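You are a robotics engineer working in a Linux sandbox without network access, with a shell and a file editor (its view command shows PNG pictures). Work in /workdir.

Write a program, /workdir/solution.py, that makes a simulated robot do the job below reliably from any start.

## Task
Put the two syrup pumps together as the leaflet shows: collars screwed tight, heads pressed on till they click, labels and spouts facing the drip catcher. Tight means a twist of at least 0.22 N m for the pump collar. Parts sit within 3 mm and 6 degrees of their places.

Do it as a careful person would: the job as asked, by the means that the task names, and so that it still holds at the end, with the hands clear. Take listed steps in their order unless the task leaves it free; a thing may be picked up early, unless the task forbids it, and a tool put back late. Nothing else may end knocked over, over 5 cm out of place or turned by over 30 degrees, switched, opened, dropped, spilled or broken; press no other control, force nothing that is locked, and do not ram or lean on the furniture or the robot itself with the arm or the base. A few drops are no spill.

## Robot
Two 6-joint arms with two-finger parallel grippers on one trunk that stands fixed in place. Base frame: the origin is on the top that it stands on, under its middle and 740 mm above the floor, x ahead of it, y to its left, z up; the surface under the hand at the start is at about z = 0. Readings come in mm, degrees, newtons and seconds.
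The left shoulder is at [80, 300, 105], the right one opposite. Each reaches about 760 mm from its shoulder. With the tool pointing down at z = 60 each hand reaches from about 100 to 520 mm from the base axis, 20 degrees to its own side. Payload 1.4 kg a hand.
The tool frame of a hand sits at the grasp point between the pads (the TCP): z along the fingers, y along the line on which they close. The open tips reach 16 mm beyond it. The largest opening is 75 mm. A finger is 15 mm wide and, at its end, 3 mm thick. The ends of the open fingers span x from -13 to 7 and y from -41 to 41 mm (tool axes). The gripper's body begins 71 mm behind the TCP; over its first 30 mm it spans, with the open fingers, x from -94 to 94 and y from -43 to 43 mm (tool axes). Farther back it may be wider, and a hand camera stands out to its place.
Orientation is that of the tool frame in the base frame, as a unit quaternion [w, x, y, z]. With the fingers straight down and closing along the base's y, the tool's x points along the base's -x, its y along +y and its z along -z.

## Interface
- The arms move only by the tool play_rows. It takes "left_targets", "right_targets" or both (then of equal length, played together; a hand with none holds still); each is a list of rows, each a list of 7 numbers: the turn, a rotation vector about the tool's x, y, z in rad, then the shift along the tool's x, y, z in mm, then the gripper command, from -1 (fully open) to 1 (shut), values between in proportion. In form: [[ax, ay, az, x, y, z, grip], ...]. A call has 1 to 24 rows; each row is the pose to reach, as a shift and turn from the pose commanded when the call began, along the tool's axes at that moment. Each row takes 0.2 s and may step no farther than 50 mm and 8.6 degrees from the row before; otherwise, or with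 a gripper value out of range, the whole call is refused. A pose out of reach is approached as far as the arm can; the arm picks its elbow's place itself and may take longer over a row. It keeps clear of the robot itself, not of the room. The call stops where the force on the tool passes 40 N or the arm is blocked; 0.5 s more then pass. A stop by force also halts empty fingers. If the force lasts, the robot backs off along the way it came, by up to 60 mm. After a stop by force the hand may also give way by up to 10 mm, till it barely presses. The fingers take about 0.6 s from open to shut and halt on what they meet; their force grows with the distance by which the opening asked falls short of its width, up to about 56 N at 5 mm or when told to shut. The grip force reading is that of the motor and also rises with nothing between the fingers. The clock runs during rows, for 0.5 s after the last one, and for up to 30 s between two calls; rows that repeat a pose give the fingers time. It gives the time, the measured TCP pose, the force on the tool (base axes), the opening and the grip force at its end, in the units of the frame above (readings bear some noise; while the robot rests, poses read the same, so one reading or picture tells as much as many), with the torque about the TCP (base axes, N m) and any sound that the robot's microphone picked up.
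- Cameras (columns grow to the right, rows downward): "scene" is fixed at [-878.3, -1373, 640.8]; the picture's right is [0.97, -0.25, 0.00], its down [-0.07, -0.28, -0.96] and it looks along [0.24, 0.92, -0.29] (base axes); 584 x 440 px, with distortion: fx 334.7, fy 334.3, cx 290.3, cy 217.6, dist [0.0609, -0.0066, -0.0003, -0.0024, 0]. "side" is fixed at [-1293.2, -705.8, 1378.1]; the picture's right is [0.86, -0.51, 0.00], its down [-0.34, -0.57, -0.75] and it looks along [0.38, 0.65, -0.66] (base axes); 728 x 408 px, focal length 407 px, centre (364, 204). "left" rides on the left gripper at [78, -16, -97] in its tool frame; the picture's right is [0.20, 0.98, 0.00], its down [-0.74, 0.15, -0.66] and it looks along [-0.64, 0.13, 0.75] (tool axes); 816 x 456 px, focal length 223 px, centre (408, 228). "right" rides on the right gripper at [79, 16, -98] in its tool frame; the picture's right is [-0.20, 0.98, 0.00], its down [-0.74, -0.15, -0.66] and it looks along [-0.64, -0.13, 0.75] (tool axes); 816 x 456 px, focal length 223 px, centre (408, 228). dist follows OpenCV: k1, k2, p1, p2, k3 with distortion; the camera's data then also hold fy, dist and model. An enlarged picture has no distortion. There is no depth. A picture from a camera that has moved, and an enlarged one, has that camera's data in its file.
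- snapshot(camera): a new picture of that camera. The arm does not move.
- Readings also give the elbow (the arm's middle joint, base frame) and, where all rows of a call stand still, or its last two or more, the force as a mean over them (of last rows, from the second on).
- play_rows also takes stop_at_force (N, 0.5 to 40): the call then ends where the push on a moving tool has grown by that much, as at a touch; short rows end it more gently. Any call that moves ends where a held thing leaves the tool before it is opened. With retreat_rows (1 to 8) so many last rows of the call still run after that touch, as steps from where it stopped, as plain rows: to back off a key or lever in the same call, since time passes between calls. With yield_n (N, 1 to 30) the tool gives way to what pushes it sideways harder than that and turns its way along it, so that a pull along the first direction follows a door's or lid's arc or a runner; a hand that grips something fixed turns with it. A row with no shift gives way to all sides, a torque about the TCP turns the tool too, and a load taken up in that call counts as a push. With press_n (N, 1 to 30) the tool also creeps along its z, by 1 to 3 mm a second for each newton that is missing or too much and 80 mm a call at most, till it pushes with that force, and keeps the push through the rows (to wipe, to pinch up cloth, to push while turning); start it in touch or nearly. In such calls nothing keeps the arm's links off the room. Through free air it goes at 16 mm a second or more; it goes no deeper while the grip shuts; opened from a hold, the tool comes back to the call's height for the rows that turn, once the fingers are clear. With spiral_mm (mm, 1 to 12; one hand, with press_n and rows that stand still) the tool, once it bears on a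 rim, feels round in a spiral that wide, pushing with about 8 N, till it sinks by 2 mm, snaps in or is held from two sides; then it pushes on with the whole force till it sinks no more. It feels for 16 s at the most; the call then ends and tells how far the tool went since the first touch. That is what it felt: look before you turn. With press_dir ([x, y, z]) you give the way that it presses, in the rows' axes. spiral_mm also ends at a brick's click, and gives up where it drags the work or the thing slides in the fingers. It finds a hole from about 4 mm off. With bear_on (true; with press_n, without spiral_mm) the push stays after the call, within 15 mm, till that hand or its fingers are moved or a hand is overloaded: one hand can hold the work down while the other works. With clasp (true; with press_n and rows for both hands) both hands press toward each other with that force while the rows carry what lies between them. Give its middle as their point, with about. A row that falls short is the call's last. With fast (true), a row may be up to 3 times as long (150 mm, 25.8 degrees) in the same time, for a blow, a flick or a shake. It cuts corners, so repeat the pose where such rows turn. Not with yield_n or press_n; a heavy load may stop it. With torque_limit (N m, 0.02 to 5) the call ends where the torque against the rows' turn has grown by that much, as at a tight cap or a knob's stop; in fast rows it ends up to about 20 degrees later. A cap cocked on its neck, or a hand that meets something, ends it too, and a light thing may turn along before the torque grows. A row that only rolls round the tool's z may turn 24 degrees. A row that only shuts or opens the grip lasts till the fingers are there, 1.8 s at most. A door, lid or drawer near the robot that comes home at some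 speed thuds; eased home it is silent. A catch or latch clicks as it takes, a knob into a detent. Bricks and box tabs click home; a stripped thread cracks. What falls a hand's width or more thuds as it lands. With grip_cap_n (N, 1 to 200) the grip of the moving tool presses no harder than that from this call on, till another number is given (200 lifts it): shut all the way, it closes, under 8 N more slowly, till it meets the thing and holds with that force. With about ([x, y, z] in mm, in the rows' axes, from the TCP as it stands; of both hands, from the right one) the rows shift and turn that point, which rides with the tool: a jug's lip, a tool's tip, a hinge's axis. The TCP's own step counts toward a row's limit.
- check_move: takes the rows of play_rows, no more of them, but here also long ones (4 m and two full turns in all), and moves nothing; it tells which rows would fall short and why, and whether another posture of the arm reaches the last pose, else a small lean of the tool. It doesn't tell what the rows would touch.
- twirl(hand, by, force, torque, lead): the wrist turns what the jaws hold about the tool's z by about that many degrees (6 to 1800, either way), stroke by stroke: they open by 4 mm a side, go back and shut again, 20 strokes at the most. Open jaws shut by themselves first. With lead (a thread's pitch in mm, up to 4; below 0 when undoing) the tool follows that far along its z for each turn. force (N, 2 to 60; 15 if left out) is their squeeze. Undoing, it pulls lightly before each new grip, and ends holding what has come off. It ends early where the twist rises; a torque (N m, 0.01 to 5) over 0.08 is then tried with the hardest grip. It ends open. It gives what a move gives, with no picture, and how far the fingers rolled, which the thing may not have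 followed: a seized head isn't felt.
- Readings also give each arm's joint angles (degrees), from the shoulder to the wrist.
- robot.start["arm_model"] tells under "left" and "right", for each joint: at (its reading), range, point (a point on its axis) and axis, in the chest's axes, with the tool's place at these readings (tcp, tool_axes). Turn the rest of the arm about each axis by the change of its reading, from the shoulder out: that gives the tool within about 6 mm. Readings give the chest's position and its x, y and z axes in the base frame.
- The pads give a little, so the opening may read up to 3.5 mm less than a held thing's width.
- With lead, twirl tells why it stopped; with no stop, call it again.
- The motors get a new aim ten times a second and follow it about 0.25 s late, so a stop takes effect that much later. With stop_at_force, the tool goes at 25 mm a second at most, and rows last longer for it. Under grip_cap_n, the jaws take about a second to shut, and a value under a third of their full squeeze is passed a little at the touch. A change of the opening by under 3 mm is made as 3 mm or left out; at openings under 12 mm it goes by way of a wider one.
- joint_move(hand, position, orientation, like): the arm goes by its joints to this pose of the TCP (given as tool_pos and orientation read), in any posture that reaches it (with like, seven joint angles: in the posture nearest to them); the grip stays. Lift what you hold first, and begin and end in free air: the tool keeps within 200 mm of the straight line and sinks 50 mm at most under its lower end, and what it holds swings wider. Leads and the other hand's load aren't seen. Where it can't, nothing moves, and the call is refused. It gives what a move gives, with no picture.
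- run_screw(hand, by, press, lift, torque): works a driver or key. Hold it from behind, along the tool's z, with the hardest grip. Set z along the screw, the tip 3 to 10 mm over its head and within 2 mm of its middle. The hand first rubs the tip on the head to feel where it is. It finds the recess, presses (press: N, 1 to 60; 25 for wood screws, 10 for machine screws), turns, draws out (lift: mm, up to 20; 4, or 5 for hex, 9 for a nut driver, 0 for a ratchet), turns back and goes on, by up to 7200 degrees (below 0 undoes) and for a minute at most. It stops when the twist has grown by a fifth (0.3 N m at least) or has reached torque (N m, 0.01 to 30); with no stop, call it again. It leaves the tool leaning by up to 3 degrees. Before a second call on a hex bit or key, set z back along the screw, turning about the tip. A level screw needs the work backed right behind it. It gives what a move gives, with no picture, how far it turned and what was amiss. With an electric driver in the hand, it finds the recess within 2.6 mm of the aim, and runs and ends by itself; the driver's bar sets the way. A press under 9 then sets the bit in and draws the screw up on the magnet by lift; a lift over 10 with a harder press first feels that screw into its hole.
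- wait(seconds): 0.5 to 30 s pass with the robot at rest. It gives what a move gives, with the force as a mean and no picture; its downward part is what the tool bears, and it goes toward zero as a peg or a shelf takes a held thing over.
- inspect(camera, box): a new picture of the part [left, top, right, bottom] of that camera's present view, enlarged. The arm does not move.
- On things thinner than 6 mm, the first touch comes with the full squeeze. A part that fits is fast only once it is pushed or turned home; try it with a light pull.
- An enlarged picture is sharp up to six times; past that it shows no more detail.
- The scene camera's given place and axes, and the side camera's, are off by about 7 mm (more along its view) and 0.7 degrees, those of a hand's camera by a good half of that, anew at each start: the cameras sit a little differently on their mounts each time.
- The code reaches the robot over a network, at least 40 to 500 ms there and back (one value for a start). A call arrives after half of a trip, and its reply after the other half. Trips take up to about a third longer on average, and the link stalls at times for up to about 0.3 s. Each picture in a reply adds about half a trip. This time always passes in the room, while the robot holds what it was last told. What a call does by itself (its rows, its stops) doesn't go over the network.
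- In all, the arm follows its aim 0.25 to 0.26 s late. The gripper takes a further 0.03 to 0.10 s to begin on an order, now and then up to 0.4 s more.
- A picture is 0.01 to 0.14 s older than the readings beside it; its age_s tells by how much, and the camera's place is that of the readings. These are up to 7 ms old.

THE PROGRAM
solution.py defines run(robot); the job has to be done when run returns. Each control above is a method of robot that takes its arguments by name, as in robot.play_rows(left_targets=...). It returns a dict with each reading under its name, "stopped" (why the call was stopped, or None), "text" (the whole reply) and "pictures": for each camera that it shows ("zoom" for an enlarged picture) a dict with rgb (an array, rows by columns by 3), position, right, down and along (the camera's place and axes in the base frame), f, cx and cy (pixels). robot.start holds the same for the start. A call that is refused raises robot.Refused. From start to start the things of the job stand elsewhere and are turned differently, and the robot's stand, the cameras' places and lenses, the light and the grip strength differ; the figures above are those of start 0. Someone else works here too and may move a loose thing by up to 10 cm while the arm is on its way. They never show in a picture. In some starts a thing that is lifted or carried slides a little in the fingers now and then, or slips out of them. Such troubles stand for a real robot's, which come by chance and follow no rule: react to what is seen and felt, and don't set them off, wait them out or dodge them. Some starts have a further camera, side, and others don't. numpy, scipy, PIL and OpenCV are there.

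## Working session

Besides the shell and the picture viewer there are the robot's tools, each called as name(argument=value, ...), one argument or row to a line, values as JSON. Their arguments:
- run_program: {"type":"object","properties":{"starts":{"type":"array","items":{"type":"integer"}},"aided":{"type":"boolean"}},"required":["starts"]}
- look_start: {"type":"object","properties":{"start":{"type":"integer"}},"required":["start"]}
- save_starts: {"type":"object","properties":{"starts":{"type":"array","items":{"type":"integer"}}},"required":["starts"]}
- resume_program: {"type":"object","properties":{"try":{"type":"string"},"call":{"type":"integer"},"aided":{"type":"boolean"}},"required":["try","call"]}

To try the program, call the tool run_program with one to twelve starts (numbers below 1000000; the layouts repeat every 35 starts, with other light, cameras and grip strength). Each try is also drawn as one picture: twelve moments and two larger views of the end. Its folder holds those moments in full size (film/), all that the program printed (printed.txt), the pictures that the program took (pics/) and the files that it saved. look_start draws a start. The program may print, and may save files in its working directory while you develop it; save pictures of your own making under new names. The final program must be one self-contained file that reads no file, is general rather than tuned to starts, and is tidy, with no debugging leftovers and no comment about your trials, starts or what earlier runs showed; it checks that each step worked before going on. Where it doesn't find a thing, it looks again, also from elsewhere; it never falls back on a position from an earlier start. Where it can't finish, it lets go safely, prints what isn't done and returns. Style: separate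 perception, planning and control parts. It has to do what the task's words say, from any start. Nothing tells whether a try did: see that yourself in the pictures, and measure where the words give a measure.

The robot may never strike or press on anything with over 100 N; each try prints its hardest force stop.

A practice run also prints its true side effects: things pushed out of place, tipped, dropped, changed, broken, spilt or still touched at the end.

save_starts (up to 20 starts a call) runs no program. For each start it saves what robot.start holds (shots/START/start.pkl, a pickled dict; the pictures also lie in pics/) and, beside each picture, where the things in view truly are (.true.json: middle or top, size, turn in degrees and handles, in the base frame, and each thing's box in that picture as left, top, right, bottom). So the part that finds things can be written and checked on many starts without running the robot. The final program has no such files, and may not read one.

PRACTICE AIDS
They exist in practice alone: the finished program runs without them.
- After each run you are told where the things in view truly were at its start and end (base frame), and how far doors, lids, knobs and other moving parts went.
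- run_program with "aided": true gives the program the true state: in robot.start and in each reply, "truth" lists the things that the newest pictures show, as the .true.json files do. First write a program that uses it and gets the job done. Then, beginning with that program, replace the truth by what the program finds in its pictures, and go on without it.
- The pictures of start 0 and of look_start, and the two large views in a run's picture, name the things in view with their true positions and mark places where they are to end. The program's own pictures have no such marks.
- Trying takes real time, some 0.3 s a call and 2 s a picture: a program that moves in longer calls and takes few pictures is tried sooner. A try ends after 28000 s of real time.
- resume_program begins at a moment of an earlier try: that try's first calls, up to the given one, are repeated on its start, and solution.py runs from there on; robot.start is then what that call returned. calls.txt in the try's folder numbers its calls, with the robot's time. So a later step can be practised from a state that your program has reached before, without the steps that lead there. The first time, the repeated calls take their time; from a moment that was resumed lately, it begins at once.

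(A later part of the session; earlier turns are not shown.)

```bash
cd /workdir && cat src/g_paths.py src/h_grasps.py
```

```text
# ======================================================================================
# Planning: clearance and paths
# ======================================================================================

CRUISE_HEIGHT, CARRY_HEIGHT, PATH_MARGIN = 155.0, 20.0, 18.0
JOINT_WEIGHTS = np.array([1.0, 1.0, 1.0, 0.6, 0.5, 0.4])


@lru_cache(maxsize=None)
def hand_points(opening):
    """Points that cover the hand, in the tool frame, and the room to leave around each."""
    fingers = np.vstack([apply(body.pose, FINGER.solids[0].surface(9.0)) for body in finger_bodies(np.eye(4), opening)])
    tips = np.vstack([apply(body.pose, FINGER.solids[0].surface(4.0)) for body in finger_bodies(np.eye(4), opening)])
    points = np.vstack([tips[tips[:, 2] > -2], fingers[fingers[:, 2] <= -2], PALM.surface[::4], HAND_CAMERA.surface[::6]])
    return points, np.clip(-points[:, 2] / 20 - 1, 0, 5)


def from_segment(points, start, end):
    offsets, way = points - start, np.subtract(end, start)
    return norm(offsets - np.clip((offsets * way).sum(-1) / (way * way).sum(-1), 0, 1)[..., None] * way)


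def from_arm_feet(points):
    """How far points are from the room that the robot keeps free around the feet of its arms."""
    local = np.stack([points[..., 0], np.abs(points[..., 1]), points[..., 2]], -1) - arm_base("left") * (1, 1, 0)
    return np.minimum(from_segment(local, (0, -68, 24), (0, 68, 24)) - 52, from_segment(local, UP * 30, UP * 119) - 62)


@dataclass
class Space:
    """Where one arm may move, with its jaws at some opening and perhaps a load (posed in the tool frame)."""
    model: ArmModel
    obstacles: list
    opening: float
    load: Body = None
    floor: float = 0.0
    keep_level: bool = False

    def postures(self, tools):
        """Joint readings for the tool poses; NaN where the arm can't take them with some reserve."""
        joints = self.model.motor_angles(tools)
        return np.where((joint_margin(joints) > 1.5)[..., None] & (joints[..., 2:3] > 24), joints, np.nan)

    @cached_property
    def _points(self):
        """Points that cover the hand with its load, in the tool frame, and the room to leave around each."""
        points, room = hand_points(round(self.opening))
        carried = apply(self.load.pose, self.load.shape.surface[::3]) if self.load else np.zeros((0, 3))
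        return np.vstack([points, carried]), np.concatenate([room, np.zeros(len(carried))])

    def _parts(self, joints):
        """The hand with its load, and the links, each as points per posture and the room they need."""
        points, room = self._points
        tools, pivots = self.model.tool(joints), arm_frames(self.model.hand, joints)[0]
        links = [(pivots[:, k] + (pivots[:, k + 1] - pivots[:, k]) * share, LINK_RADII[k - 1])
                 for k, shares in ((1, (0.6, 0.8, 1.0)), (2, (0.2, 0.4, 0.6, 0.8)), (3, (0, 0.5, 1))) for share in shares]
        return [(points @ tools[:, :3, :3].transpose(0, 2, 1) + tools[:, None, :3, 3], room),
                (np.stack([link[0] for link in links], 1), np.array([link[1] for link in links]))]

    def _own_clearance(self, joints):
        """How far postures keep from those that the robot refuses as being too near to itself."""
        pivots, _, tools = arm_frames(self.model.hand, joints)
        foot, shoulder, elbow, _, wrist, _ = np.moveaxis(pivots[:, :, None], 1, 0)
        points, hand = self._points[0], hand_points(round(self.opening))[0]
        whole, fingers, camera = (part @ tools[:, :3, :3].transpose(0, 2, 1) + tools[:, None, :3, 3] for part in (
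            points[(points[:, 0] < 20) | (points[:, 2] > -80)][::3], hand[hand[:, 2] > -70][::2],
            np.array([[87, -16 * SIDE[self.model.hand], -114]])))
        gaps = [((wrist - foot) * unit(shoulder - foot)).sum(-1) - 40, from_arm_feet(fingers), from_arm_feet(camera) - 15]
        return np.hstack(gaps + [from_segment(part, shoulder, elbow) - 60 for part in (whole, camera)]).min(1)

    def survey(self, joints, enough=25.0):
        """For postures (N, 6): the least distance to anything, up to enough, and the lowest height."""
        parts = self._parts(joints)
        lowest = np.min([(points[..., 2] - room).min(1) for points, room in parts], 0)
        least = np.minimum(np.minimum(lowest - self.floor, enough), self._own_clearance(joints))
        for points, room in parts:
            low, high = points.min(1) - room.max() - enough, points.max(1) + room.max() + enough
            for body in self.obstacles:
                body_low, body_high = body.bounds
                rows = np.flatnonzero(((low < body_high) & (high > body_low)).all(1))
                reach = (room + enough)[:, None]
                row, column = np.nonzero(((points[rows] > body_low - reach) & (points[rows] < body_high + reach)).all(-1))
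                if len(row):
                    np.minimum.at(least, rows[row], body.distance(points[rows[row], column]) - room[column])
        return least, lowest

    def clearance(self, joints, enough=25.0):
        """Least distance to anything for postures of any batch shape; -99 where there is no posture."""
        valid = np.isfinite(joints).all(-1)
        least = np.full(valid.shape, -99.0)
        if valid.any():
            least[valid] = self.survey(joints[valid], enough)[0]
        return least

    def _levelled(self, joints, level_tool):
        """The postures changed so that the load is as upright as at the given tool pose."""
        tools = self.model.tool(joints)
        leaning = tools[:, :3, :3] @ level_tool[2, :3]
        righting = Rotation.from_rotvec(unit(np.cross(leaning, UP)) * np.arccos(np.clip(leaning[:, 2:], -1, 1)))
        return self.model.motor_angles(pose(righting.as_matrix() @ tools[:, :3, :3], tools[:, :3, 3]))

    def _leg(self, start, end):
        """Postures on the direct way between two."""
        path = np.linspace(start, end, int(np.abs((end - start) * JOINT_WEIGHTS).max() / 2.2) + 3)
        if self.keep_level:
            path[1:-1] = self._levelled(path[1:-1], self.model.tool(start))
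        return path

    def _stops(self, start, goal, count):
        """Postures to pass through: straight up and back from both ends, and scattered above the way between."""
        share = np.clip(RANDOM.uniform(-0.2, 1.2, (count, 1)), 0, 1)
        stops = start + (goal - start) * share + RANDOM.normal(size=(count, 6)) * RANDOM.uniform(0, 30, (count, 1))
        stops[:, 1] -= RANDOM.uniform(0, 45, count)
        if self.keep_level:
            stops = self._levelled(stops, self.model.tool(start))
        exits = [moved(tool @ shift(z=-back * way), (0, 0, up * way)) for tool in self.model.tool(np.array([start, goal]))
                 for back, up in ((0, 1), (0.6, 0.6), (1, 0)) for way in (30, 70, 120, 180)]
        stops = np.vstack([self.model.motor_angles(np.array(exits)), stops])
        return stops[(joint_margin(stops) > 3) & (stops[:, 2] > 20)]

    def _rule(self, ends, margin, height):
        """A test for postures that keep the margin and the height, as far as the way's two ends allow."""
        places, (end_least, end_lowest) = self.model.tool(ends)[:, :3, 3], self.survey(ends)

        def allowed(joints):
            least, lowest = self.survey(joints)
            gone = norm(self.model.tool(joints)[:, None, :3, 3] - places)
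            return ((least >= np.minimum((end_least - 1.5 + 0.12 * gone).min(1), margin))
                    & (lowest >= np.minimum((end_lowest - 30 + 0.6 * gone).min(1), height)))
        return allowed

    def _search(self, stops, allowed):
        """A short path of allowed legs from the first stop to the second, or None."""
        @lru_cache(maxsize=None)
        def passable(first, second):
            leg = self._leg(stops[first], stops[second])
            return joint_margin(leg[1:-1]).min() > 0.5 and np.abs(np.diff(leg, axis=0)).max() < 12 and allowed(leg).all()

        lengths = norm((stops[:, None] - stops) * JOINT_WEIGHTS)
        lengths += lengths ** 2 / 40 + 2
        for _ in range(60):
            onward, chain = dijkstra(lengths, indices=1, return_predecessors=True)[1], [0]
            while chain[-1] > 1 or len(chain) == 1:
                chain.append(onward[chain[-1]])
            if chain[-1] < 0:
                return None
            blocked = [leg for leg in zip(chain, chain[1:]) if not passable(*leg)]
            for first, second in blocked:
                lengths[first, second] = lengths[second, first] = 0
            if not blocked:
                path = [stops[0]]
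                while len(chain) > 1:
                    skip = next(k for k in range(len(chain) - 1, 0, -1) if passable(chain[0], chain[k]))
                    path, chain = [*path, *self._leg(stops[chain[0]], stops[chain[skip]])[1:]], chain[skip:]
        return None

    def route(self, start, goal):
        """Postures that lead clear of everything from start to goal, or None."""
        ends = np.array([start, goal])
        heights = (CARRY_HEIGHT, CARRY_HEIGHT) if self.load else (CRUISE_HEIGHT, 60.0)
        for margin, height, count in zip((PATH_MARGIN, PATH_MARGIN, 8.0), (*heights, 0.0), (120, 300, 900)):
            allowed, stops = self._rule(ends, margin, height), self._stops(start, goal, count)
            path = self._search(ends, allowed)
            if path is None:
                path = self._search(np.vstack([ends, stops[allowed(stops)]]), allowed)
            if path is not None:
                return path
        return None
# ======================================================================================
# Planning: grasps, ways to a part's place, and places to look from
# ======================================================================================

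PAD = np.array([-3.0, 0.0, 8.0])
SPARE_OPENING, APPROACH, LIFT, REGRASP_COST = 16.0, 55.0, 25.0, 3.0
ALL_ROUND, ALL_TILTS = range(0, 360, 15), range(-180, 180, 10)


@dataclass(frozen=True)
class Hold:
    """A place on a part where the pads may close, in the part's frame.

    The pads' middle is at least at height, and the fingertips reach down to lowest at most. The hand
    comes from any of the turns about the part's z, tilted from that axis by any of the tilts.
    """
    width: float
    height: float
    lowest: float
    turns: tuple = ALL_ROUND
    tilts: tuple = ALL_TILTS
    offsets: tuple = (0,)
    cost: float = 0.0
    for_fitting: bool = True


JAR_HOLDS = [Hold(56, 98, 0, (0, 90, 180, 270), range(-30, 100, 10)),
             Hold(32.2, 0, 121, tilts=range(-30, 100, 10), cost=1.2),
             Hold(56, 72, 0, (0, 90, 180, 270), range(40, 140, 10), cost=0.3, for_fitting=False)]
HOLDS = {
    "catcher": [Hold(53.2, 8, 3.5, (0, 180), range(-30, 50, 10), (-40, -20, 0, 20, 40))],
    "brown jar": JAR_HOLDS,
    "honey jar": JAR_HOLDS,
    "barrel": [Hold(32.4, 119.5, 0, tilts=range(-180, 180, 5), offsets=(0, -4)),
               *(Hold(22, height, 0, offsets=(0, -4), cost=1.0, for_fitting=False) for height in (68, 80, 95))],
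    "spring": [Hold(14, 0, 14, offsets=(0, -4, -8))],
    "plunger": [Hold(8, 0, 50, offsets=(0, -4, -8))],
    "collar": [Hold(42, 16, 10)],
    "head": [Hold(28, 20, 11, range(0, 360, 10))],
}


@dataclass(frozen=True, eq=False)
class Grasp:
    """A tool pose in a part's frame. Grasps of one family differ only by the part's symmetry."""
    pose: np.ndarray
    hold: Hold
    family: int = 0
    cost: float = 0.0


def grasp_pose(height, azimuth, tilt, offset=0.0):
    """The tool pose that puts the pads' middle on a point of a part's x-z plane."""
    return pose(turn(2, azimuth)) @ shift(offset, 0, height) @ pose(turn(1, -np.asarray(tilt)) @ TOOL_DOWN) @ shift(*-PAD)


def tip_depth(tilt):
    """How far the fingertips reach below the pads' middle."""
    return 10 * abs(np.sin(np.radians(tilt))) + 8 * np.cos(np.radians(tilt))


def symmetry(kind):
    """The turn about its z after which a part serves alike; 0 if any turn will do."""
    return 360 if kind in JARS else LOOKS[kind].period


def alike_grasps(kind, grasp):
    return [replace(grasp, pose=pose(turn(2, angle)) @ grasp.pose) for angle in np.arange(0, 360, symmetry(kind) or 7.5)]


@lru_cache(maxsize=None)
def grasps_of(kind):
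    """All grasps of a kind in which the hand touches the part with its pads alone."""
    period, families, grasps = symmetry(kind), {}, []
    for hold in HOLDS[kind]:
        shut, room = hand_points(round(hold.width + 1))
        wide = hand_points(round(hold.width + SPARE_OPENING))[0]
        points = np.vstack([shut] + [wide - (0, 0, back) for back in (0, 12, 24)])
        for azimuth, tilt, offset in itertools.product(hold.turns, hold.tilts, hold.offsets):
            frame = grasp_pose(max(hold.height, hold.lowest + tip_depth(tilt)), azimuth, tilt, offset)
            if (SHAPES[kind].distance(apply(frame, points)) - np.tile(room, 4) * (points[:, 2] < -70)).min() > -0.3:
                family = families.setdefault((hold, tilt, offset, period and azimuth % period), len(families))
                grasps.append(Grasp(frame, hold, family, hold.cost + abs(offset) / 60))
    return grasps


@dataclass
class Place:
    """Where a part is to rest.

    It is brought down from rise above that and let go at drop above it, by jaws that open by spare.
    """
    pose: np.ndarray
    drop: float = 0.0
    rise: float = LIFT
    final: bool = False
    spare: float = SPARE_OPENING


@dataclass
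class Move:
    """One carrying of a part: with which hand and grasp, and to which place."""
    hand: str
    grasp: Grasp
    place: Place


def lift_to_free(scene, thing):
    """How far a thing has to be lifted straight up to be out of whatever it is in."""
    for lift in np.arange(LIFT, 180, 10):
        lifted = Body(thing.shape, moved(thing.pose, UP * (lift - 8)))
        if all(max(overlap(lifted, other), overlap(other, lifted)) < 0.5 for other in scene.others(thing)):
            break
    return lift


def posture_cost(hand, joints):
    """How unwelcome postures are: near a joint's end, stretched, in the wrist's dead point or loose at the shoulder."""
    slack = 1 - ramp(np.abs(gravity_torques(hand, np.nan_to_num(joints))[..., 1]), 0.6, 1.5)
    return (3 * (1 - ramp(joint_margin(joints), 2, 14)) ** 2 + 2 * (1 - ramp(joints[..., 2], 24, 50)) ** 2
            + 3 * ramp(np.abs(joints[..., 4] - 90), 50, 88) ** 2 + 0.5 * slack)


def crowding_cost(space, joints):
    """How unwelcome postures (N, stations, 6) are for their nearness to things and to the table."""
    least, lowest = (values.reshape(joints.shape[:2]).min(1) for values in space.survey(joints.reshape(-1, 6), 12.0))
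    cost = 4 * (1 - ramp(least, 0, 12)) ** 2 + 2 * (1 - ramp(lowest, 1, 4)) ** 2
    return np.where((least > 0.8) & (lowest > 1.0), cost, np.inf)


def station_costs(space, stations):
    """How unwelcome sequences (N, stations) of tool poses are; infinite where one can't be followed."""
    joints, costs = space.postures(stations), np.full(len(stations), np.inf)
    smooth = np.abs(joints - joints[:, :1]).max((1, 2)) < 50
    if smooth.any():
        costs[smooth] = posture_cost(space.model.hand, joints[smooth]).max(1) + crowding_cost(space, joints[smooth])
    return costs


def dislike(hand, grasps, shunned):
    """For grasp poses: an added cost for being like those of some moves that went wrong."""
    gaps = [norm(difference(grasps, move.grasp.pose)) for move in shunned if move.hand == hand]
    return sum(4 * np.exp(-(gap / 30) ** 2) for gap in gaps)


def hidden_from(eyes, point, occluders):
    """Which eyes can't see a point."""
    probes = point + (eyes[:, None] - point) * np.linspace(0.1, 1, 24)[:, None]
    near = [other for other in occluders if norm(other.middle - point) < other.shape.radius + 300]
    return np.any([np.zeros(len(eyes), bool)] + [other.distance(probes).min(1) < 1 for other in near], 0)


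class Planner:
    """Chooses how to bring one thing to its place, by way of free spots on the table if need be."""

    def __init__(self, scene, models, thing, grasps=None):
        self.scene, self.models, self.thing = scene, models, thing
        self.grasps, self.obstacles = grasps or grasps_of(thing.kind), scene.obstacles(thing)
        self.frames = np.array([grasp.pose for grasp in self.grasps])
        self.families = np.array([grasp.family for grasp in self.grasps])
        self.widths = np.array([grasp.hold.width for grasp in self.grasps])

    def costs(self, place, hand):
        """For each grasp: the cost of gripping, or letting go of, the thing at a place."""
        tools = moved(place.pose @ self.frames, (0, 0, place.drop))
        stations = np.stack([tools, tools @ shift(z=-APPROACH / 2), tools @ shift(z=-APPROACH),
                             moved(tools, (0, 0, place.rise - place.drop))], 1)
        usable = (np.abs(tools[:, 2, 1]) < 0.27) & (tools[:, 2, 2] < 0.3) & (joint_margin(joint_angles(hand, tools)) > -3)
        usable &= [grasp.hold.for_fitting or not place.final for grasp in self.grasps]
        costs = np.full(len(tools), np.inf)
        for width in np.unique(self.widths[usable]):
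            space = Space(self.models[hand], self.obstacles, width + place.spare, floor=-99.0)
            index = np.flatnonzero(usable & (self.widths == width))
            costs[index] = station_costs(space, stations[index])
        index = np.flatnonzero(np.isfinite(costs))
        if not place.final:
            eyes = (stations[index, 2] @ CAMERA_MOUNT[hand])[:, :3, 3]
            occluders = [other for other in self.scene.others(self.thing) if other.kind != "drainer"]
            costs[index] += 2.0 * hidden_from(eyes, apply(place.pose, self.thing.shape.middle), occluders)
        return costs + 3 * np.abs(tools[:, 2, 1]) + 0.4 * (1 + tools[:, 2, 2])

    def _options(self, place, shunned=()):
        """For each hand and family: the least cost at a place, and the grasp that has it."""
        least = np.full((2, self.families.max() + 1), np.inf)
        which = np.zeros(least.shape, int)
        for row, hand in enumerate(HANDS):
            costs = self.costs(place, hand) + [grasp.cost / 2 for grasp in self.grasps] + dislike(hand, self.frames, shunned)
            for index in np.argsort(-costs):
                least[row, self.families[index]], which[row, self.families[index]] = costs[index], index
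        return least, which

    def free_spots(self, turning):
        """Resting places for the thing with room around them, in no order."""
        kind, (low, high) = self.thing.kind, self.scene.extent
        for _ in range(3000):
            tilt = RANDOM.choice(LOOKS[kind].tilts) if turning else LOOKS[kind].tilts[0]
            body = Body(self.thing.shape, resting(kind, tilt, *RANDOM.uniform(low, high), RANDOM.uniform(0, 360)))
            if all(other.distance(body.points[::4]).min() > 24 for other in self.obstacles
                   if norm(other.middle - body.middle) < other.shape.radius + body.shape.radius + 24):
                yield Place(body.pose)

    def best_tool(self, place, hand):
        """Of the planner's grasps, the tool pose that suits a place best, or None."""
        costs = self.costs(place, hand)
        return place.pose @ self.frames[np.argmin(costs)] if np.isfinite(costs).any() else None

    def _move(self, start, end, place):
        total = start[0] + end[0]
        row, family = np.unravel_index(np.argmin(total), total.shape)
        taken, left = self.grasps[start[1][row, family]], self.grasps[end[1][row, family]]
        return total.min(), Move(HANDS[row], taken, replace(place, pose=place.pose @ left.pose @ inverse(taken.pose)))

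    def _start(self, lift):
        sunk = min(self.thing.points[:, 2].min(), 0.0)
        return Place(moved(self.thing.pose, UP * -sunk), rise=lift)

    def nudge(self, goal, shunned):
        """The best move that shifts the thing to a nearby pose without lifting it, or None."""
        end = Place(goal, rise=0.0, final=True)
        cost, move = self._move(self._options(self._start(0.0), shunned), self._options(end), end)
        return move if np.isfinite(cost) else None

    def next_move(self, goal, shunned):
        """The first move of the cheapest way to the goal, or None. The like of shunned moves is avoided.

        A jar whose label hasn't been seen is first stood on a free spot.
        """
        start, end = self._options(self._start(lift_to_free(self.scene, self.thing)), shunned), self._options(goal)
        if not (np.isfinite(start[0]).any() and np.isfinite(end[0]).any()):
            return None
        is_jar, stops = self.thing.kind in JARS, []
        best = (np.inf, None) if is_jar and not self.thing.label_known else self._move(start, end, goal)
        for count, spot in enumerate(self.free_spots(self.thing.is_tumbled and not is_jar)):
            if best[0] < start[0].min() + end[0].min() + REGRASP_COST + count / 12 or count > 150:
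                break
            options = self._options(spot)
            (before, move), after = self._move(start, options, spot), (options[0] + end[0]).min()
            before += norm((spot.pose - self.thing.pose)[:2, 3]) / 500
            ways = [(before + after + REGRASP_COST, move)]
            for other_before, other_move, other_options, other_after in stops:
                between = (options[0] + other_options[0]).min() + 2 * REGRASP_COST
                ways += [(before + between + other_after, move), (other_before + between + after, other_move)]
            best = min([best] + ways, key=lambda way: way[0])
            stops.append((before, move, options, after))
        return best[1] if np.isfinite(best[0]) else None

    def can_carry(self, move, in_the_way):
        """Whether there is a way from where the thing rests to the place of a move."""
        space = Space(self.models[move.hand], self.obstacles + in_the_way, move.grasp.hold.width,
                      Body(self.thing.shape, inverse(move.grasp.pose)), keep_level=self.thing.is_standing_jar)
        ends = np.array([moved(self.thing.pose, UP * lift_to_free(self.scene, self.thing)),
                         moved(move.place.pose, UP * move.place.rise)])
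        joints = space.model.motor_angles(ends @ move.grasp.pose)
        return np.isfinite(joints).all() and space.route(*joints) is not None


def best_stroke(models, obstacles, collar, shunned):
    """For turning a collar clockwise: a move with the first grasp, and the angle that it can sweep from there."""
    hold, azimuths, options = HOLDS["collar"][0], np.arange(0, 360, 6), []
    for hand, tilt in itertools.product(HANDS, range(-20, 80, 10)):
        grasps = grasp_pose(max(hold.height, hold.lowest + tip_depth(tilt)), azimuths, tilt)
        tools = collar.pose @ grasps
        space = Space(models[hand], obstacles, hold.width + SPARE_OPENING)
        costs = station_costs(space, np.stack([tools, tools @ shift(z=-APPROACH)], 1)) + dislike(hand, grasps, shunned)
        joints = space.postures(tools)
        for first in np.flatnonzero(np.isfinite(costs)):
            for count in range(3, 24):
                swept = (first - np.arange(count + 1)) % len(azimuths)
                if not np.abs(np.diff(joints[swept], axis=0)).max() < 20:
                    break
                options.append((costs[swept].max() + 40 / count, hand, grasps[first], 6.0 * count))
    cost, hand, grasp, angle = min(options, key=lambda option: option[0], default=(np.inf, None, None, None))
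    return (Move(hand, Grasp(grasp, hold), Place(collar.pose)), angle) if np.isfinite(cost) else None


def best_shove(scene, models, thing, start, length):
    """For pushing a thing along the y of a frame with the shut fingertips: the hand and its first tool pose."""
    tools = np.array([start @ grasp_pose(tip_depth(tilt), azimuth, tilt)
                      for azimuth in ALL_ROUND for tilt in range(-30, 70, 10)])
    before = np.stack([tools, tools @ shift(z=-APPROACH), moved(tools, (0, 0, LIFT))], 1)
    pushing = np.stack([tools, moved(tools, start[:3, 1] * length)], 1)
    costs = np.array([station_costs(Space(models[hand], scene.obstacles(), 0.0), before)
                      + station_costs(Space(models[hand], scene.obstacles(thing), 0.0), pushing) for hand in HANDS])
    costs += 0.8 * (1 + tools[:, 2, 2]) + 2 * (1 - np.abs(tools[:, :3, 1] @ start[:3, 1]))
    row, index = np.unravel_index(np.argmin(costs), costs.shape)
    return (HANDS[row], tools[index]) if np.isfinite(costs[row, index]) else None


def viewpoints(space, start, point, occluders, facing=None, distance=200.0, elevations=(20, 70)):
    """Postures from which the camera shows a point, the most convenient first.

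    facing is a level direction from the point toward the camera, if that matters.
    """
    count, hand = 1500, space.model.hand
    azimuth = RANDOM.uniform(0, 360, count) if facing is None else (
        np.degrees(np.arctan2(facing[1], facing[0])) + RANDOM.uniform(-60, 60, count))
    sight = (turn(2, azimuth) @ turn(1, -90 - RANDOM.uniform(*elevations, count)) @ turn(2, RANDOM.uniform(0, 360, count)))
    off_middle = turn(1, RANDOM.uniform(-25, 25, count)) @ turn(0, -RANDOM.uniform(14, 26, count))
    cameras = pose(sight @ off_middle, point - sight[..., 2] * distance * RANDOM.uniform(0.85, 1.3, (count, 1)))
    joints = space.postures(cameras @ inverse(space.model.mount()))
    keep = np.flatnonzero(np.isfinite(joints).all(1))
    keep = keep[~hidden_from(cameras[keep, :3, 3], point, occluders)]
    keep = keep[space.clearance(joints[keep]) > 20]
    costs = posture_cost(hand, joints[keep]) + np.abs(joints[keep] - start).max(1) / 80
    if facing is not None:
        costs += 4 * (1 + unit(sight[keep, :2, 2]) @ facing[:2])
    return [(costs[k], joints[keep[k]]) for k in np.argsort(costs)[:6]]
```

```bash
cd /workdir && cat src/k_arm.py src/l_rig.py
```

```text
# ======================================================================================
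# Control: moving an arm and taking pictures
# ======================================================================================


class Setback(Exception):
    """A step didn't go as planned; the text says how."""


class Unreachable(Setback):
    """A motion wasn't begun, for want of a way to its end."""


class Mislaid(Setback):
    """A thing isn't where it was taken to be."""

    def __init__(self, thing, text):
        super().__init__(text)
        self.thing = thing


class Arm:
    """One arm: its latest readings, what it holds, and motions given as true poses of the tool.

    aim is the pose last commanded. The joints are soft, so fine motions command them a little
    beyond their goal (lead), and how far they stay behind their aim tells how hard they press.
    load is the pose of the held thing in the tool frame, twist the torque on the tool about the vertical.
    """

    def __init__(self, robot, model):
        self.robot, self.model, self.hand = robot, model, model.hand
        self.grip, self.play, self.joints, self.lead = -1.0, 0.0, None, np.zeros(6)
        self.held, self.load, self.hold, self.clicked = None, None, None, False
        self._read(robot.start)
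        self.aim = self.reading

    def _read(self, reply, passed=()):
        w, x, y, z = reply[f"{self.hand}_orientation"]
        self.reading = pose(Rotation.from_quat([x, y, z, w]).as_matrix(), reply[f"{self.hand}_tool_pos"])
        before, self.joints = self.joints, joint_angles(self.hand, self.reading)
        if not np.isfinite(self.joints).all():
            self.joints = np.delete(reply[f"{self.hand}_joint angles"], 2)
        if before is not None:
            for swing in np.diff([before[0], *passed, self.joints[0]]):
                self.play = float(np.clip(self.play - swing / 0.12, -1, 1))
        self.opening, self.twist = reply[f"{self.hand}_opening"], reply[f"{self.hand}_wrist_torque"][2]
        self.clicked |= any(sound in str(reply.get("heard")) for sound in ("click", "snap"))
        if self.held:
            self.held.pose = self.tool @ self.load

    @property
    def tool(self):
        return self.model.tool(self.joints, self.play)

    @property
    def eye(self):
        return apply(self.tool, self.model.mount()[:3, 3])

    def is_at(self, joints):
        return np.abs(self.joints - joints).max() < 5

    def bodies(self):
        return arm_bodies(self.hand, self.joints, self.tool, self.opening)

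    def force(self):
        """The force at the pads that best explains how far the joints stay behind their aim."""
        lag = np.nan_to_num(joint_angles(self.hand, self.aim) - self.joints)
        give = levers(self.hand, self.joints, PAD)[:, :3] / JOINT_STIFFNESS[:, None]
        return np.linalg.lstsq(give / JOINT_STICKING[:, None], lag / JOINT_STICKING, rcond=None)[0]

    def _call(self, control, **arguments):
        try:
            return control(**arguments)
        except self.robot.Refused as refusal:
            raise Setback(f"the robot refused a call: {refusal}") from refusal

    def _play(self, readings, **options):
        """Plays one call through tool poses as the motors read them."""
        steps = inverse(self.aim) @ readings
        rows = np.column_stack([np.radians(rotation_vector(steps[:, :3, :3])), steps[:, :3, 3],
                                np.full(len(steps), self.grip)])
        reply = self._call(self.robot.play_rows, **{f"{self.hand}_targets": rows.tolist()}, **options)
        swings = joint_angles(self.hand, readings)[:, 0]
        self._read(reply, [] if reply["stopped"] else swings[np.abs(swings - swings[-1]) > 0.5])
        short = "out of reach" in reply["text"] and norm(difference(readings[-1], self.reading) * (3, 3, 3, 1, 1, 1)) > 6
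        self.aim = self.reading if reply["stopped"] or short else readings[-1]
        if self.held and (self.opening < self.hold.width - 6 or "left the tool" in (reply["stopped"] or "")):
            thing, self.held = self.held, None
            raise Mislaid(thing, f"the {thing.kind} slipped out of the fingers")
        if reply["stopped"] or short:
            raise Setback(f"the {self.hand} arm was held up: {reply['stopped'] or 'a pose was out of reach'}")

    def _trace(self, path, step, rest=1):
        """Commands the postures of a path, in rows of at most step mm, and rests for some rows."""
        poses = np.concatenate([self.aim[None], tool_pose(self.hand, np.asarray(path))])
        gaps = difference(poses[1:], poses[:-1])
        effort = np.maximum(norm(gaps[:, :3]) / min(step / 2, 7.8), norm(gaps[:, 3:]) / step) + 1e-6
        effort = np.concatenate([[0], np.cumsum(effort)])
        marks = np.linspace(0, effort[-1], int(effort[-1]) + 2)[1:]
        index = np.clip(np.searchsorted(effort, marks) - 1, 0, len(gaps) - 1)
        rows = [blend(poses[k], poses[k + 1], (mark - effort[k]) / (effort[k + 1] - effort[k]))
                for k, mark in zip(index, marks)]
        for part in np.array_split(np.array(rows + rows[-1:] * rest), (len(rows) + rest - 1) // 24 + 1):
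            self._play(part)

    def follow(self, path):
        """Travels through free air along a path of postures."""
        self.lead = np.zeros(6)
        self._trace(path[1:], 22.0 if self.held else 36.0, rest=2)

    def _postures(self, tools):
        path = self.model.motor_angles(tools, self.play)
        if joint_margin(path).min() < -0.5:
            raise Unreachable(f"the {self.hand} arm can't reach the pose")
        return path

    def through(self, tools, step=12.0, force=(0.0, 0.0, 0.0), point=PAD):
        """Moves through poses, and leans on the joints so that they exert a force at a point of the tool."""
        leaning = levers(self.hand, self.joints, point)[:, :3] @ force / JOINT_STIFFNESS
        self._trace(self._postures(tools) + self.lead + leaning, step, rest=2)

    def line(self, tool, step=12.0):
        self.through(blend(self.tool, tool, np.linspace(0, 1, 7)[1:]), step)

    def steer(self, tool, gain=0.7):
        """Adds to the lead what the tool falls short of a pose."""
        self.lead = np.clip(self.lead + gain * (self._postures(tool) - self._postures(self.tool)), -2.5, 2.5)

    def level_with(self, tool):
        """A pose moved to the tool's present height."""
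        return moved(tool, (0, 0, self.tool[2, 3] - tool[2, 3]))

    def miss(self, tool, point=PAD):
        """How far a point of the tool, and what is near it, is from where a pose would put it."""
        error = difference(tool @ shift(*point), self.tool @ shift(*point))
        return np.hypot(norm(error[3:]), np.radians(norm(error[:3])) * 30)

    def settle(self, tool, tolerance=1.0, point=PAD):
        """Brings the tool, in free air, as near to a pose as the joints' friction allows."""
        if self.miss(tool) > 3:
            self.line(tool)
        for _ in range(5):
            if self.miss(tool, point) < tolerance:
                break
            self.steer(tool)
            self.through(tool[None])

    def lower(self, tool, push=3.0, steered=np.inf, step=3.0, point=PAD):
        """Lowers the tool to a pose below it, or till a push doesn't get it further; returns the height still to go.

        It is steered sideways as long as it is higher than steered above that pose.
        """
        asked = left = self.tool[2, 3] - tool[2, 3]
        pushing = 0.0
        while left > 0.4 and pushing <= push:
            if left > steered and not pushing:
                self.steer(self.level_with(tool))
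            asked = left - 2.5 if pushing else max(asked - min(step, max(left, 1.5)), left - step - 2.5)
            self.through(moved(tool, (0, 0, asked))[None], 8.0, (0, 0, -pushing), point)
            before, left = left, self.tool[2, 3] - tool[2, 3]
            note('  lower left %.1f asked %.1f push %.1f side %s strain %s' % (left, asked, pushing, (self.tool - tool)[:2, 3], self.force()))
            pushing = pushing + 1.5 if before - left < 0.9 and left - asked > 1.5 else max(pushing - 1.5, 0.0)
        return left

    def wiggle(self, radius=4.0):
        """Circles and rocks the tool a little, while it goes on pressing."""
        angles = np.linspace(0, 4 * np.pi, 17)[1:]
        sizes = radius * np.sin(angles / 4)[:, None] ** 0.5
        offsets = np.column_stack([0 * angles, 0 * angles, 0.4 * np.sin(1.5 * angles), np.cos(angles), np.sin(angles), 0 * angles])
        aims = np.array([displaced(self.aim, self.aim[:3, 3], offset) for offset in offsets * np.nan_to_num(sizes)])
        self._play(np.concatenate([aims, [self.aim] * 2]))

    def relax(self):
        """Takes back whatever the arm presses with."""
        self.lead = np.zeros(6)
        self._trace(self.joints[None], 8.0)

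    def open(self, opening):
        self.grip, self.held = max(1 - 2 * opening / FULL_OPENING, -1.0), None
        self._play(self.aim[None])

    def shut(self, force):
        self.grip = 1.0
        self._play(self.aim[None], grip_cap_n=force)

    def view(self, box=None):
        """A picture of the hand camera: the whole of it, or a box enlarged."""
        if box is None:
            picture = self._call(self.robot.snapshot, camera=self.hand)["pictures"][self.hand]
        else:
            picture = self._call(self.robot.inspect, camera=self.hand, box=box.tolist())["pictures"]["zoom"]
        axes = np.column_stack([picture["right"], picture["down"], picture["along"]])
        camera = pose(Rotation.from_matrix(axes).as_matrix(), picture["position"])
        joints = joint_angles(self.hand, camera @ inverse(CAMERA_MOUNT[self.hand]))
        return View(self.hand, np.ascontiguousarray(picture["rgb"], np.uint8), picture["f"],
                    np.array([picture["cx"], picture["cy"]]) - 0.5, joints, self.play, self.opening,
                    self.model.camera(joints, self.play), self.model.mount())
# ======================================================================================
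# Control: both arms among the things
# ======================================================================================

SURVEY_POSTURES = np.array([[20, -25, 127, 35, 37, 86], [16, -9, 110, 59, 50, 110], [-6, 23, 29, 79, 112, 111],
                            [-81, 3, 98, 76, 48, 109], [-54, -20, 87, 77, 101, -101], [3, -11, 109, 79, 133, -101],
                            [53, -2, 94, 75, 134, -96], [19, -11, 112, 73, 135, -102]], float)
PARKED = np.array([-50.0, -28.0, 75.0, 55.0, 90.0, 0.0])
UNSEEN = Body(Shape([box((420, 900), span(900), (0, 285))]), shift())
UNSURE = Shape([lathe((0, 130), (JAR_TOP, 130))])


class Rig:
    """The two arms and the scene: travelling clear of things, and measuring where things are."""

    def __init__(self, robot):
        self.calibration, self.scene = Calibration(), Scene()
        self.models = self.calibration.models
        self.arms = {hand: Arm(robot, self.models[hand]) for hand in HANDS}

    def space(self, arm):
        obstacles = self.scene.obstacles(arm.held) + self.arms[OTHER[arm.hand]].bodies()
        if not self.scene.things:
            return Space(arm.model, obstacles + [UNSEEN], arm.opening, floor=CRUISE_HEIGHT)
        if arm.held is None:
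            return Space(arm.model, obstacles, arm.opening)
        return Space(arm.model, obstacles, arm.opening, Body(arm.held.shape, arm.load), keep_level=arm.held.is_standing_jar)

    def travel(self, arm, joints):
        path = self.space(arm).route(arm.joints, joints) if np.isfinite(joints).all() else None
        if path is None:
            raise Unreachable(f"there is no clear way for the {arm.hand} arm")
        arm.follow(path)

    def travel_to(self, arm, tool):
        self.travel(arm, arm.model.motor_angles(tool))

    def withdraw(self, arm):
        """Takes an empty hand straight back, or up where that leads clearer of things."""
        space, start = self.space(arm), arm.tool
        ways = np.array([blend(start, moved(start @ shift(z=-back * APPROACH), UP * up * APPROACH), np.linspace(0.1, 1, 8))
                         for back, up in ((1, 0), (0.7, 0.7), (0, 1), (0.5, 0), (0, 0.5))])
        room = space.clearance(space.postures(ways))
        if space.clearance(arm.joints[None])[0] < PATH_MARGIN and room.min(1).max() > -20:
            arm.line(ways[np.argmax(room.min(1) + 0.1 * room.mean(1) + (3, 0, 0, 0, 0)), -1])

    def park(self, arm):
        if not arm.is_at(PARKED):
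            self.travel(arm, PARKED)

    def parked_bodies(self, hand):
        return arm_bodies(hand, PARKED, self.models[hand].tool(PARKED), FULL_OPENING)

    def free_arm(self, hand):
        """The arm of a hand, once the other one is out of its way."""
        self.park(self.arms[OTHER[hand]])
        return self.arms[hand]

    def view(self, arm, box=None):
        view = arm.view(box)
        view.robot = ROBOT_BASE + link_bodies(arm.hand, arm.joints) + self.arms[OTHER[arm.hand]].bodies()
        return view

    def close_up(self, arm, points, pad):
        """An enlarged picture of some points with room around them, as far as the camera has them in view."""
        local = apply(inverse(arm.tool @ arm.model.mount()), points)
        depth = np.maximum(local[:, 2:], 20.0)
        pixels, room = local[:, :2] / depth * WIDE_FOCAL + WIDE_SIZE / 2, pad / depth * WIDE_FOCAL
        low, high = (np.clip(side, 0, WIDE_SIZE) for side in ((pixels - room).min(0), (pixels + room).max(0)))
        size = WIDE_SIZE * max(((high - low) / WIDE_SIZE).max(), 1 / 6)
        corner = np.clip((low + high - size) / 2, 0, WIDE_SIZE - size)
        return self.view(arm, np.round([*corner, *corner + size]).astype(int))

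    def look_at(self, point, occluders, **wishes):
        """Brings a hand's camera to where it shows a point; returns that arm, or None."""
        options = [(cost + arm.is_at(PARKED) / 2, arm.hand, joints) for arm in self.arms.values()
                   for cost, joints in viewpoints(self.space(arm), arm.joints, point, occluders, **wishes)]
        for _, hand, joints in sorted(options, key=lambda option: option[0])[:4]:
            with suppress(Setback):
                self.travel(self.free_arm(hand), joints)
                return self.arms[hand]
        return None

    def look_around(self, spot, count):
        """Wide views of a spot on the table, from some sides."""
        views = []
        for azimuth in RANDOM.uniform(0, 360) + np.linspace(0, 360, count, endpoint=False):
            arm = self.look_at(np.append(spot, 10.0), self.scene.of("leaflet"), facing=turn(2, azimuth)[:, 0],
                               distance=290.0, elevations=(50, 80))
            views += [self.view(arm)] if arm else []
        return views

    def sweep(self):
        """Wide views of the whole table, from both hands."""
        views = []
        for hand in HANDS:
            arm = self.free_arm(hand) if self.scene.things else self.arms[hand]
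            for posture in SURVEY_POSTURES:
                if not self.scene.things or self.space(arm).clearance(posture[None])[0] > PATH_MARGIN:
                    with suppress(Setback):
                        self.travel(arm, posture)
                        views.append(self.view(arm))
            self.park(arm)
        return views

    def survey(self):
        """Looks over the table with both hands, calibrates the arms by it and finds the things."""
        for hand, arm in self.arms.items():
            arm.line(pose(turn(1, -25) @ TOOL_DOWN, (340, 300 * SIDE[hand], 235)), 30.0)
        views, kinds = self.sweep(), list(LOOKS)
        for view in views:
            self.calibration.add(view)
        self.calibration.solve()
        self.scene.take_stock(kinds[:3], views)
        self.scene.take_stock(kinds[3:6], views)
        for hand in HANDS:
            self.calibration.lower(hand, self.scene.table_level([view for view in views if view.hand == hand]))
        for thing in self.scene.things:
            thing.pose = moved(thing.pose, (0, 0, -thing.pose[2, 3]))
        self.scene.take_stock(kinds[1:], views)
        self.scene.map_the_rest(views)
        for jar in self.scene.of(*JARS):
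            self.scene.face_label(jar, views)
        note('survey missing %s' % self.scene.missing())

    def search_around(self, lost):
        """Looks for a thing around its last place, and for whatever else has moved there."""
        spot = lost.middle[:2]
        self.scene.forget(lost)
        self.scene.unsure = [Body(UNSURE, shift(*spot))]
        views = self.look_around(spot, 4)
        self.scene.update(views, np.clip(spot + [[-200], [200]], *WORK_AREA))
        note('searched around %s: missing %s' % (spot, self.scene.missing()))

    def search_everywhere(self, count):
        """Looks over the whole table again, and from near by at some spots of it."""
        views = self.sweep()
        for y in np.linspace(*self.scene.extent[:, 1], count):
            views += self.look_around(RANDOM.uniform((150, y - 80), (500, y + 80)), 2)
        self.scene.update(views, WORK_AREA)
        self.scene.map_the_rest(views)
        note('searched everywhere: missing %s' % self.scene.missing())

    def read_label(self, jar):
        """Looks at the sides of a standing jar till it is clear which one has the label."""
        views = []
        for _ in range(6):
            votes = label_votes(jar, views, self.scene.others(jar))
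            for side in np.argsort(np.minimum(votes[:, 0], 1.5) - 2 * np.minimum(votes[:, 1], 1)):
                frame = jar.pose @ pose(turn(2, 90 * side))
                arm = self.look_at(apply(frame, LABEL[:4].mean(0)), self.scene.things, facing=-frame[:3, 1],
                                   elevations=(10, 55))
                if arm:
                    views.append(self.view(arm))
                    break
            if self.scene.face_label(jar, views):
                break

    def measure(self, arm, thing, spread=3.0, height=2.0, lean=None):
        """Measures a resting thing anew, near where it is taken to be; returns the fit that a close-up gives."""
        views, fits = [self.close_up(arm, thing.points, 6 + 2 * spread)], []
        lean = lean or (2.0 if thing.kind in ("barrel", "plunger") or thing.is_tumbled else 0.4)
        for looseness in (1, 2.5):
            motions = loose_freedom(thing, spread * looseness, height * looseness ** 0.5, lean * looseness)
            fits.append(fit_pose(thing, motions, views, self.scene.others(thing)))
            note('measure', thing, fits[-1], views, self.scene.others(thing))
            if fits[0].support > GOOD_SUPPORT:
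                break
        fit = max(fits, key=lambda fit: fit.support + 0.03 * (fit is fits[0]))
        if fit.shown:
            self.scene.move(thing, fit.pose)
        return fit

    def confirm(self, thing, *wishes):
        """Measures a resting thing with a camera that is near it, else from elsewhere; returns the best fit."""
        top = np.append(thing.middle[:2], thing.bounds[1][2] + 2)
        fits = [self.measure(arm, thing, *wishes) for arm in self.arms.values() if norm(arm.eye - top) < 220]
        for azimuth in RANDOM.uniform(0, 360) + np.array([0, 180]):
            if not any(fit.shown for fit in fits):
                arm = self.look_at(top, self.scene.others(thing), facing=turn(2, azimuth)[:, 0], distance=170.0)
                fits += [self.measure(arm, thing, *wishes)] if arm else []
        return max(fits, key=lambda fit: (fit.shown, fit.seen > 20, fit.support), default=Fit(thing.pose, 0.0, 0))

    def measure_held(self, arm):
        """Measures how the held thing sits between the fingers."""
        thing, fits = arm.held, []
        views = [self.close_up(arm, thing.points, 12.0)]
        for looseness in (1.0, 3.0, 7.0):
            motions = freedom([1.0, 2.5 * looseness, 1.0], [1.2 * looseness, 0.6, 1.2 * looseness], arm.tool[:3, :3])
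            fits.append(fit_pose(thing, motions, views, self.scene.others(thing), apply(arm.tool, PAD)))
            note('held', thing, fits[-1], views, self.scene.others(thing), arm.tool)
            if fits[-1].support > GOOD_SUPPORT + 0.08 * (looseness == 1):
                break
        fit = max(fits, key=lambda fit: fit.support + 0.03 * (fit is fits[0]))
        if fit.shown:
            thing.pose, arm.load = fit.pose, inverse(arm.tool) @ fit.pose
```

```bash
cd /workdir && cat src/m_skills.py src/n_fitting.py
```

```text
# ======================================================================================
# Control: picking and placing
# ======================================================================================

SQUEEZE = {"catcher": 25, "brown jar": 40, "honey jar": 40, "barrel": 25, "spring": 12, "plunger": 25, "collar": 35, "head": 35}


def grip(arm, thing, tool, hold):
    """Goes straight to a tool pose and shuts the fingers on a thing."""
    arm.line(tool, 8.0)
    arm.settle(tool)
    arm.shut(SQUEEZE[thing.kind])
    note('gripped %.1f of %.1f miss %.1f' % (arm.opening, hold.width, arm.miss(tool)))
    if not -4.5 < arm.opening - hold.width < 2.5:
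        raise Mislaid(thing, f"the fingers missed the {thing.kind}")


def release(arm, spare=SPARE_OPENING):
    arm.relax()
    arm.open(arm.opening + 2 + spare)


def approach(rig, thing, move):
    """Brings the open hand of a move near a thing, and measures the thing on the way; returns the arm."""
    arm, planned = rig.free_arm(move.hand), thing.middle
    arm.open(move.grasp.hold.width + SPARE_OPENING)
    rig.travel_to(arm, thing.pose @ move.grasp.pose @ shift(z=-APPROACH))
    if not rig.measure(arm, thing).shown:
        raise Mislaid(thing, f"the {thing.kind} isn't where it was")
    if norm(thing.middle - planned) > 14:
        raise Setback(f"the {thing.kind} has been moved")
    arm.settle(thing.pose @ move.grasp.pose @ shift(z=-APPROACH / 2), 1.5)
    if rig.measure(arm, thing, 1.0, 1.0).refuted:
        raise Mislaid(thing, f"the {thing.kind} isn't where it was")
    return arm


def take(rig, thing, move):
    """Takes hold of a thing with the grasp of a move; returns the arm."""
    arm = approach(rig, thing, move)
    grip(arm, thing, thing.pose @ move.grasp.pose, move.grasp.hold)
    arm.held, arm.hold, arm.load = thing, move.grasp.hold, inverse(arm.tool) @ thing.pose
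    return arm


def lift(rig, arm):
    arm.line(moved(arm.tool, UP * lift_to_free(rig.scene, arm.held)), 8.0)
    rig.measure_held(arm)


def carry(rig, arm, place):
    """Brings the held thing over a place; returns the pose that the thing is to have there."""
    thing = arm.held
    grasps = alike_grasps(thing.kind, Grasp(inverse(arm.load), arm.hold))
    tool = Planner(rig.scene, rig.models, thing, grasps).best_tool(place, arm.hand)
    if tool is None:
        raise Unreachable(f"the {thing.kind} can't be put down as it is held")
    rig.travel_to(arm, moved(tool, UP * place.rise))
    return tool @ arm.load


def set_down(rig, arm, place):
    """Puts the held thing on the table."""
    thing, goal = arm.held, carry(rig, arm, place)
    rig.measure_held(arm)
    arm.settle(moved(goal, UP * 10) @ inverse(arm.load), 1.5)
    arm.lower(moved(goal, UP * -8) @ inverse(arm.load), 1.5, steered=12)
    release(arm)
    thing.pose = goal
    rig.withdraw(arm)
    if not rig.confirm(thing).shown:
        raise Mislaid(thing, f"the {thing.kind} didn't stay where it was put")


def put_aside(rig, arm):
    """Puts the held thing on the nearest free spot that suits the way it is held, else down where it is."""
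    thing = arm.held
    arm.relax()
    with suppress(Unreachable):
        lift(rig, arm)
    for turning in (False, True):
        spots = itertools.islice(Planner(rig.scene, rig.models, thing).free_spots(turning), 120)
        for spot in sorted(spots, key=lambda spot: norm((spot.pose - thing.pose)[:2, 3])):
            with suppress(Unreachable):
                return set_down(rig, arm, spot)
    with suppress(Unreachable):
        arm.lower(moved(arm.tool, UP * -thing.points[:, 2].min()), 1.5, step=6.0)
    release(arm)
    raise Mislaid(thing, f"there was no good place to put the {thing.kind} down")


def choose_move(rig, thing, goal, shunned):
    """The next move toward a goal; it is added to the shunned ones, in case it goes wrong."""
    planner = Planner(rig.scene, rig.models, thing)
    for _ in range(8):
        move = planner.next_move(goal, shunned)
        if move is None:
            break
        shunned.append(move)
        if planner.can_carry(move, rig.parked_bodies(OTHER[move.hand])):
            return move
    raise Setback(f"there is no way to bring the {thing.kind} to its place")


def bring(rig, thing, goal, shunned):
    """Brings a thing over its place in the assembly; returns the arm and the pose that the thing is to have."""
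    for _ in range(5):
        if thing.is_standing_jar and not thing.label_known:
            rig.read_label(thing)
        move = choose_move(rig, thing, goal, shunned)
        note('move %s %s tilt %.0f final %s' % (thing.kind, move.hand, lean_of(move.grasp.pose @ pose(TOOL_DOWN)), move.place.final))
        arm = take(rig, thing, move)
        lift(rig, arm)
        if move.place.final:
            return arm, carry(rig, arm, goal)
        set_down(rig, arm, move.place)
        shunned.pop()
    raise Setback(f"there is no good grasp to fit the {thing.kind} with")
# ======================================================================================
# Control: fitting, pushing, screwing and pressing
# ======================================================================================

THREAD_PITCH, COLLAR_TIGHT, TIGHT_TWIST, HEAD_HOME = 4.0, 123.8, 0.36, 176.5


@dataclass(frozen=True)
class Fitting:
    """How a part goes down onto its seat; heights are those of the part's foot in the seat's frame.

    It first meets the seat at entry, is let go at release and comes to rest at rest. It counts as in
    when it has come within slack of release. Its point at the height guide has to be steered best,
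    toward the top of the last of the parts in over.
    """
    entry: float
    release: float
    rest: float
    slack: float
    over: tuple = ()
    guide: float = 0.0
    spare: float = SPARE_OPENING
    clicks: bool = False

    def place(self, seat):
        return Place(seat @ shift(z=self.rest), self.release - self.rest, self.entry + 14 - self.rest, True, self.spare)


def trial_offsets(toward):
    """Sideways offsets to try in turn, first along the camera's line of sight, where pictures tell least."""
    ahead = unit(toward * (1, 1, 0))
    steps = [(0, 0), (0, 0), (1.8, 0), (-1.8, 0), (0, 1.5), (0, -1.5), (3.3, 0), (-3.3, 0)]
    return [along * ahead + across * np.cross(UP, ahead) for along, across in steps]


def find_stand(rig, arm, stand):
    """Measures the stand below the held part; where that hides it, the hand steps aside for the picture."""
    fits = [rig.measure(arm, stand, 2.0)]
    start, aside = arm.tool, unit(np.cross(UP, stand.middle - arm.eye))
    for offset in (aside * side * way + UP * rise for way, rise in ((65, 10), (90, 40)) for side in (1, -1)):
        space, way = rig.space(arm), blend(start, moved(start, offset), np.linspace(0.2, 1, 5))
        room = min(space.clearance(arm.joints[None])[0] - 1, 6)
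        if not fits[-1].shown and space.clearance(space.postures(way)).min() > room:
            arm.line(way[-1])
            fits.append(rig.measure(arm, stand, 2.0))
            arm.line(start)
    if not fits[-1].shown and any(fit.refuted for fit in fits):
        raise Mislaid(stand, "the stand isn't where it was")


def press_home(arm, seat):
    """Presses the held head straight down, harder and harder; tells whether it clicked."""
    tool, point = seat @ inverse(arm.load), apply(arm.load, (0, 0, 10))
    for force in range(4, 37, 2):
        if arm.clicked:
            arm.line(seat @ shift(z=HEAD_HOME) @ inverse(arm.load), 6.0)
            break
        arm.through(arm.level_with(tool)[None], 6.0, (0, 0, -force), point)
        note('  press %.0f at %s strain %s' % (force, difference(arm.held.pose, seat), arm.force()))
    return arm.clicked


def sink(arm, seat, fitting):
    """Lowers the held part from above its seat, wiggling it where it sticks; tells whether it went in."""
    thing, guide = arm.held, apply(arm.load, (0, 0, fitting.guide))
    foot = fitting.release - 3 * (fitting.release == fitting.rest)
    tool = seat @ shift(z=foot) @ inverse(arm.load)
    left, before = arm.lower(tool, steered=fitting.entry + 1 - foot, point=guide), np.inf
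    while thing.pose[2, 3] - seat[2, 3] > fitting.release + fitting.slack:
        if before - left < 2.5:
            return False
        arm.wiggle()
        left, before = arm.lower(tool, 4.5, point=guide), left
    return True


def insert(rig, arm, goal, locate_seat, fitting):
    """Brings the held part onto the seat that locate_seat measures; returns the seat, turned as the goal is."""
    thing = arm.held
    for offset in trial_offsets(thing.middle - arm.eye):
        for gap in (12.0, 7.0):
            rig.measure_held(arm)
            seat = moved(upright(*locate_seat(arm)[:3, 3], yaw_of(goal)), offset)
            arm.settle(seat @ shift(z=fitting.entry + gap) @ inverse(arm.load), 0.8, apply(arm.load, (0, 0, fitting.guide)))
        note('over %s %s' % (thing.kind, difference(thing.pose, seat)))
        arm.clicked = False
        if sink(arm, seat, fitting) and (not fitting.clicks or press_home(arm, seat)):
            note('in %s %s' % (thing.kind, difference(thing.pose, seat)))
            return seat
        note('blocked %s %s' % (thing.kind, difference(thing.pose, seat)))
        arm.relax()
        arm.line(seat @ shift(z=fitting.entry + 13 + 12 * fitting.clicks) @ inverse(arm.load), 6.0)
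    raise Setback(f"the {thing.kind} doesn't go in")


def shove(rig, thing, stand, way, length):
    """Pushes a thing with the shut fingertips; way is the frame, on the stand, along whose y they go."""
    plan = best_shove(rig.scene, rig.models, thing, stand.pose @ way, length)
    if plan is None:
        raise Setback(f"there is no room to push the {thing.kind}")
    arm, tool_on_stand = rig.free_arm(plan[0]), inverse(stand.pose) @ plan[1]
    arm.open(FULL_OPENING)
    rig.travel_to(arm, plan[1] @ shift(z=-APPROACH))
    if rig.measure(arm, stand).refuted:
        raise Mislaid(stand, "the stand isn't where it was")
    arm.shut(10)
    tool, ahead = stand.pose @ tool_on_stand, (stand.pose @ way)[:3, 1]
    arm.line(moved(tool, UP * LIFT))
    if arm.lower(tool, steered=0, step=5.0) > 3:
        raise Setback(f"the fingers don't get down beside the {thing.kind}")
    for gone in np.arange(3, length + 9, 3):
        arm.through(moved(tool, ahead * gone)[None])
        note('  shove %.0f at %s strain %s' % (gone, apply(inverse(stand.pose), apply(arm.tool, PAD)), arm.force()))
        if (arm.tool - tool)[:3, 3] @ ahead > length or arm.force() @ ahead > 4:
            break
    arm.relax()
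    arm.line(moved(arm.tool, -8 * ahead) @ shift(z=-APPROACH))
    arm.open(FULL_OPENING)


def turn_collar(arm, first, axis, angle, free_angle, twists):
    """One clockwise stroke from a tool pose; returns the angle turned and whether the collar has got tight.

    It goes in small steps beyond free_angle. twists gathers the torques, whose median is the running friction.
    """
    turned, rise = 0.0, 0.0
    while turned < angle and rise < TIGHT_TWIST:
        turned = min(turned + (9 if turned < free_angle and rise < 0.1 else 3 if rise < 0.2 else 1.5), angle)
        arm.through(spun(first, axis, -turned)[None], force=(0, 0, -3))
        rise = arm.twist - min(np.median(twists), 0.2)
        twists.append(arm.twist)
        note('  turn %.1f got %.1f strain %s T %.2f rise %.2f' % (turned, -difference(arm.tool, first)[2], arm.force(), arm.twist, rise))
    return turned, rise >= TIGHT_TWIST


def screw(rig, collar, jar, shunned):
    """Turns a collar clockwise, stroke by stroke, till the torque rises as at the end of its thread."""
    plan = best_stroke(rig.models, rig.scene.obstacles(collar), collar, shunned)
    if plan is None:
        raise Setback("there is no room to turn the collar")
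    (move, angle), twists = plan, [0.08] * 3
    shunned.append(move)
    note('stroke %s tilt %.0f angle %.0f' % (move.hand, lean_of(move.grasp.pose @ pose(TOOL_DOWN)), angle))
    arm = approach(rig, collar, move)
    rig.measure(arm, jar, 1.5)
    for _ in range(int(1100 / angle) + 1):
        first, axis = plumb(collar.pose) @ move.grasp.pose, collar.pose[:3, 3]
        grip(arm, collar, first, move.grasp.hold)
        free_angle = (axis[2] - jar.pose[2, 3] - COLLAR_TIGHT - 1.5) / THREAD_PITCH * 360
        turned, tight = turn_collar(arm, first, axis, angle, free_angle, twists)
        release(arm)
        if tight:
            return rig.withdraw(arm)
        arm.through(np.array([spun(first, axis, -back) for back in np.linspace(turned, 0, 12)]), 16.0)
        rig.measure(arm, collar, 1.5, 2.0, 1.0)
    raise Setback("the collar doesn't get tight")
```

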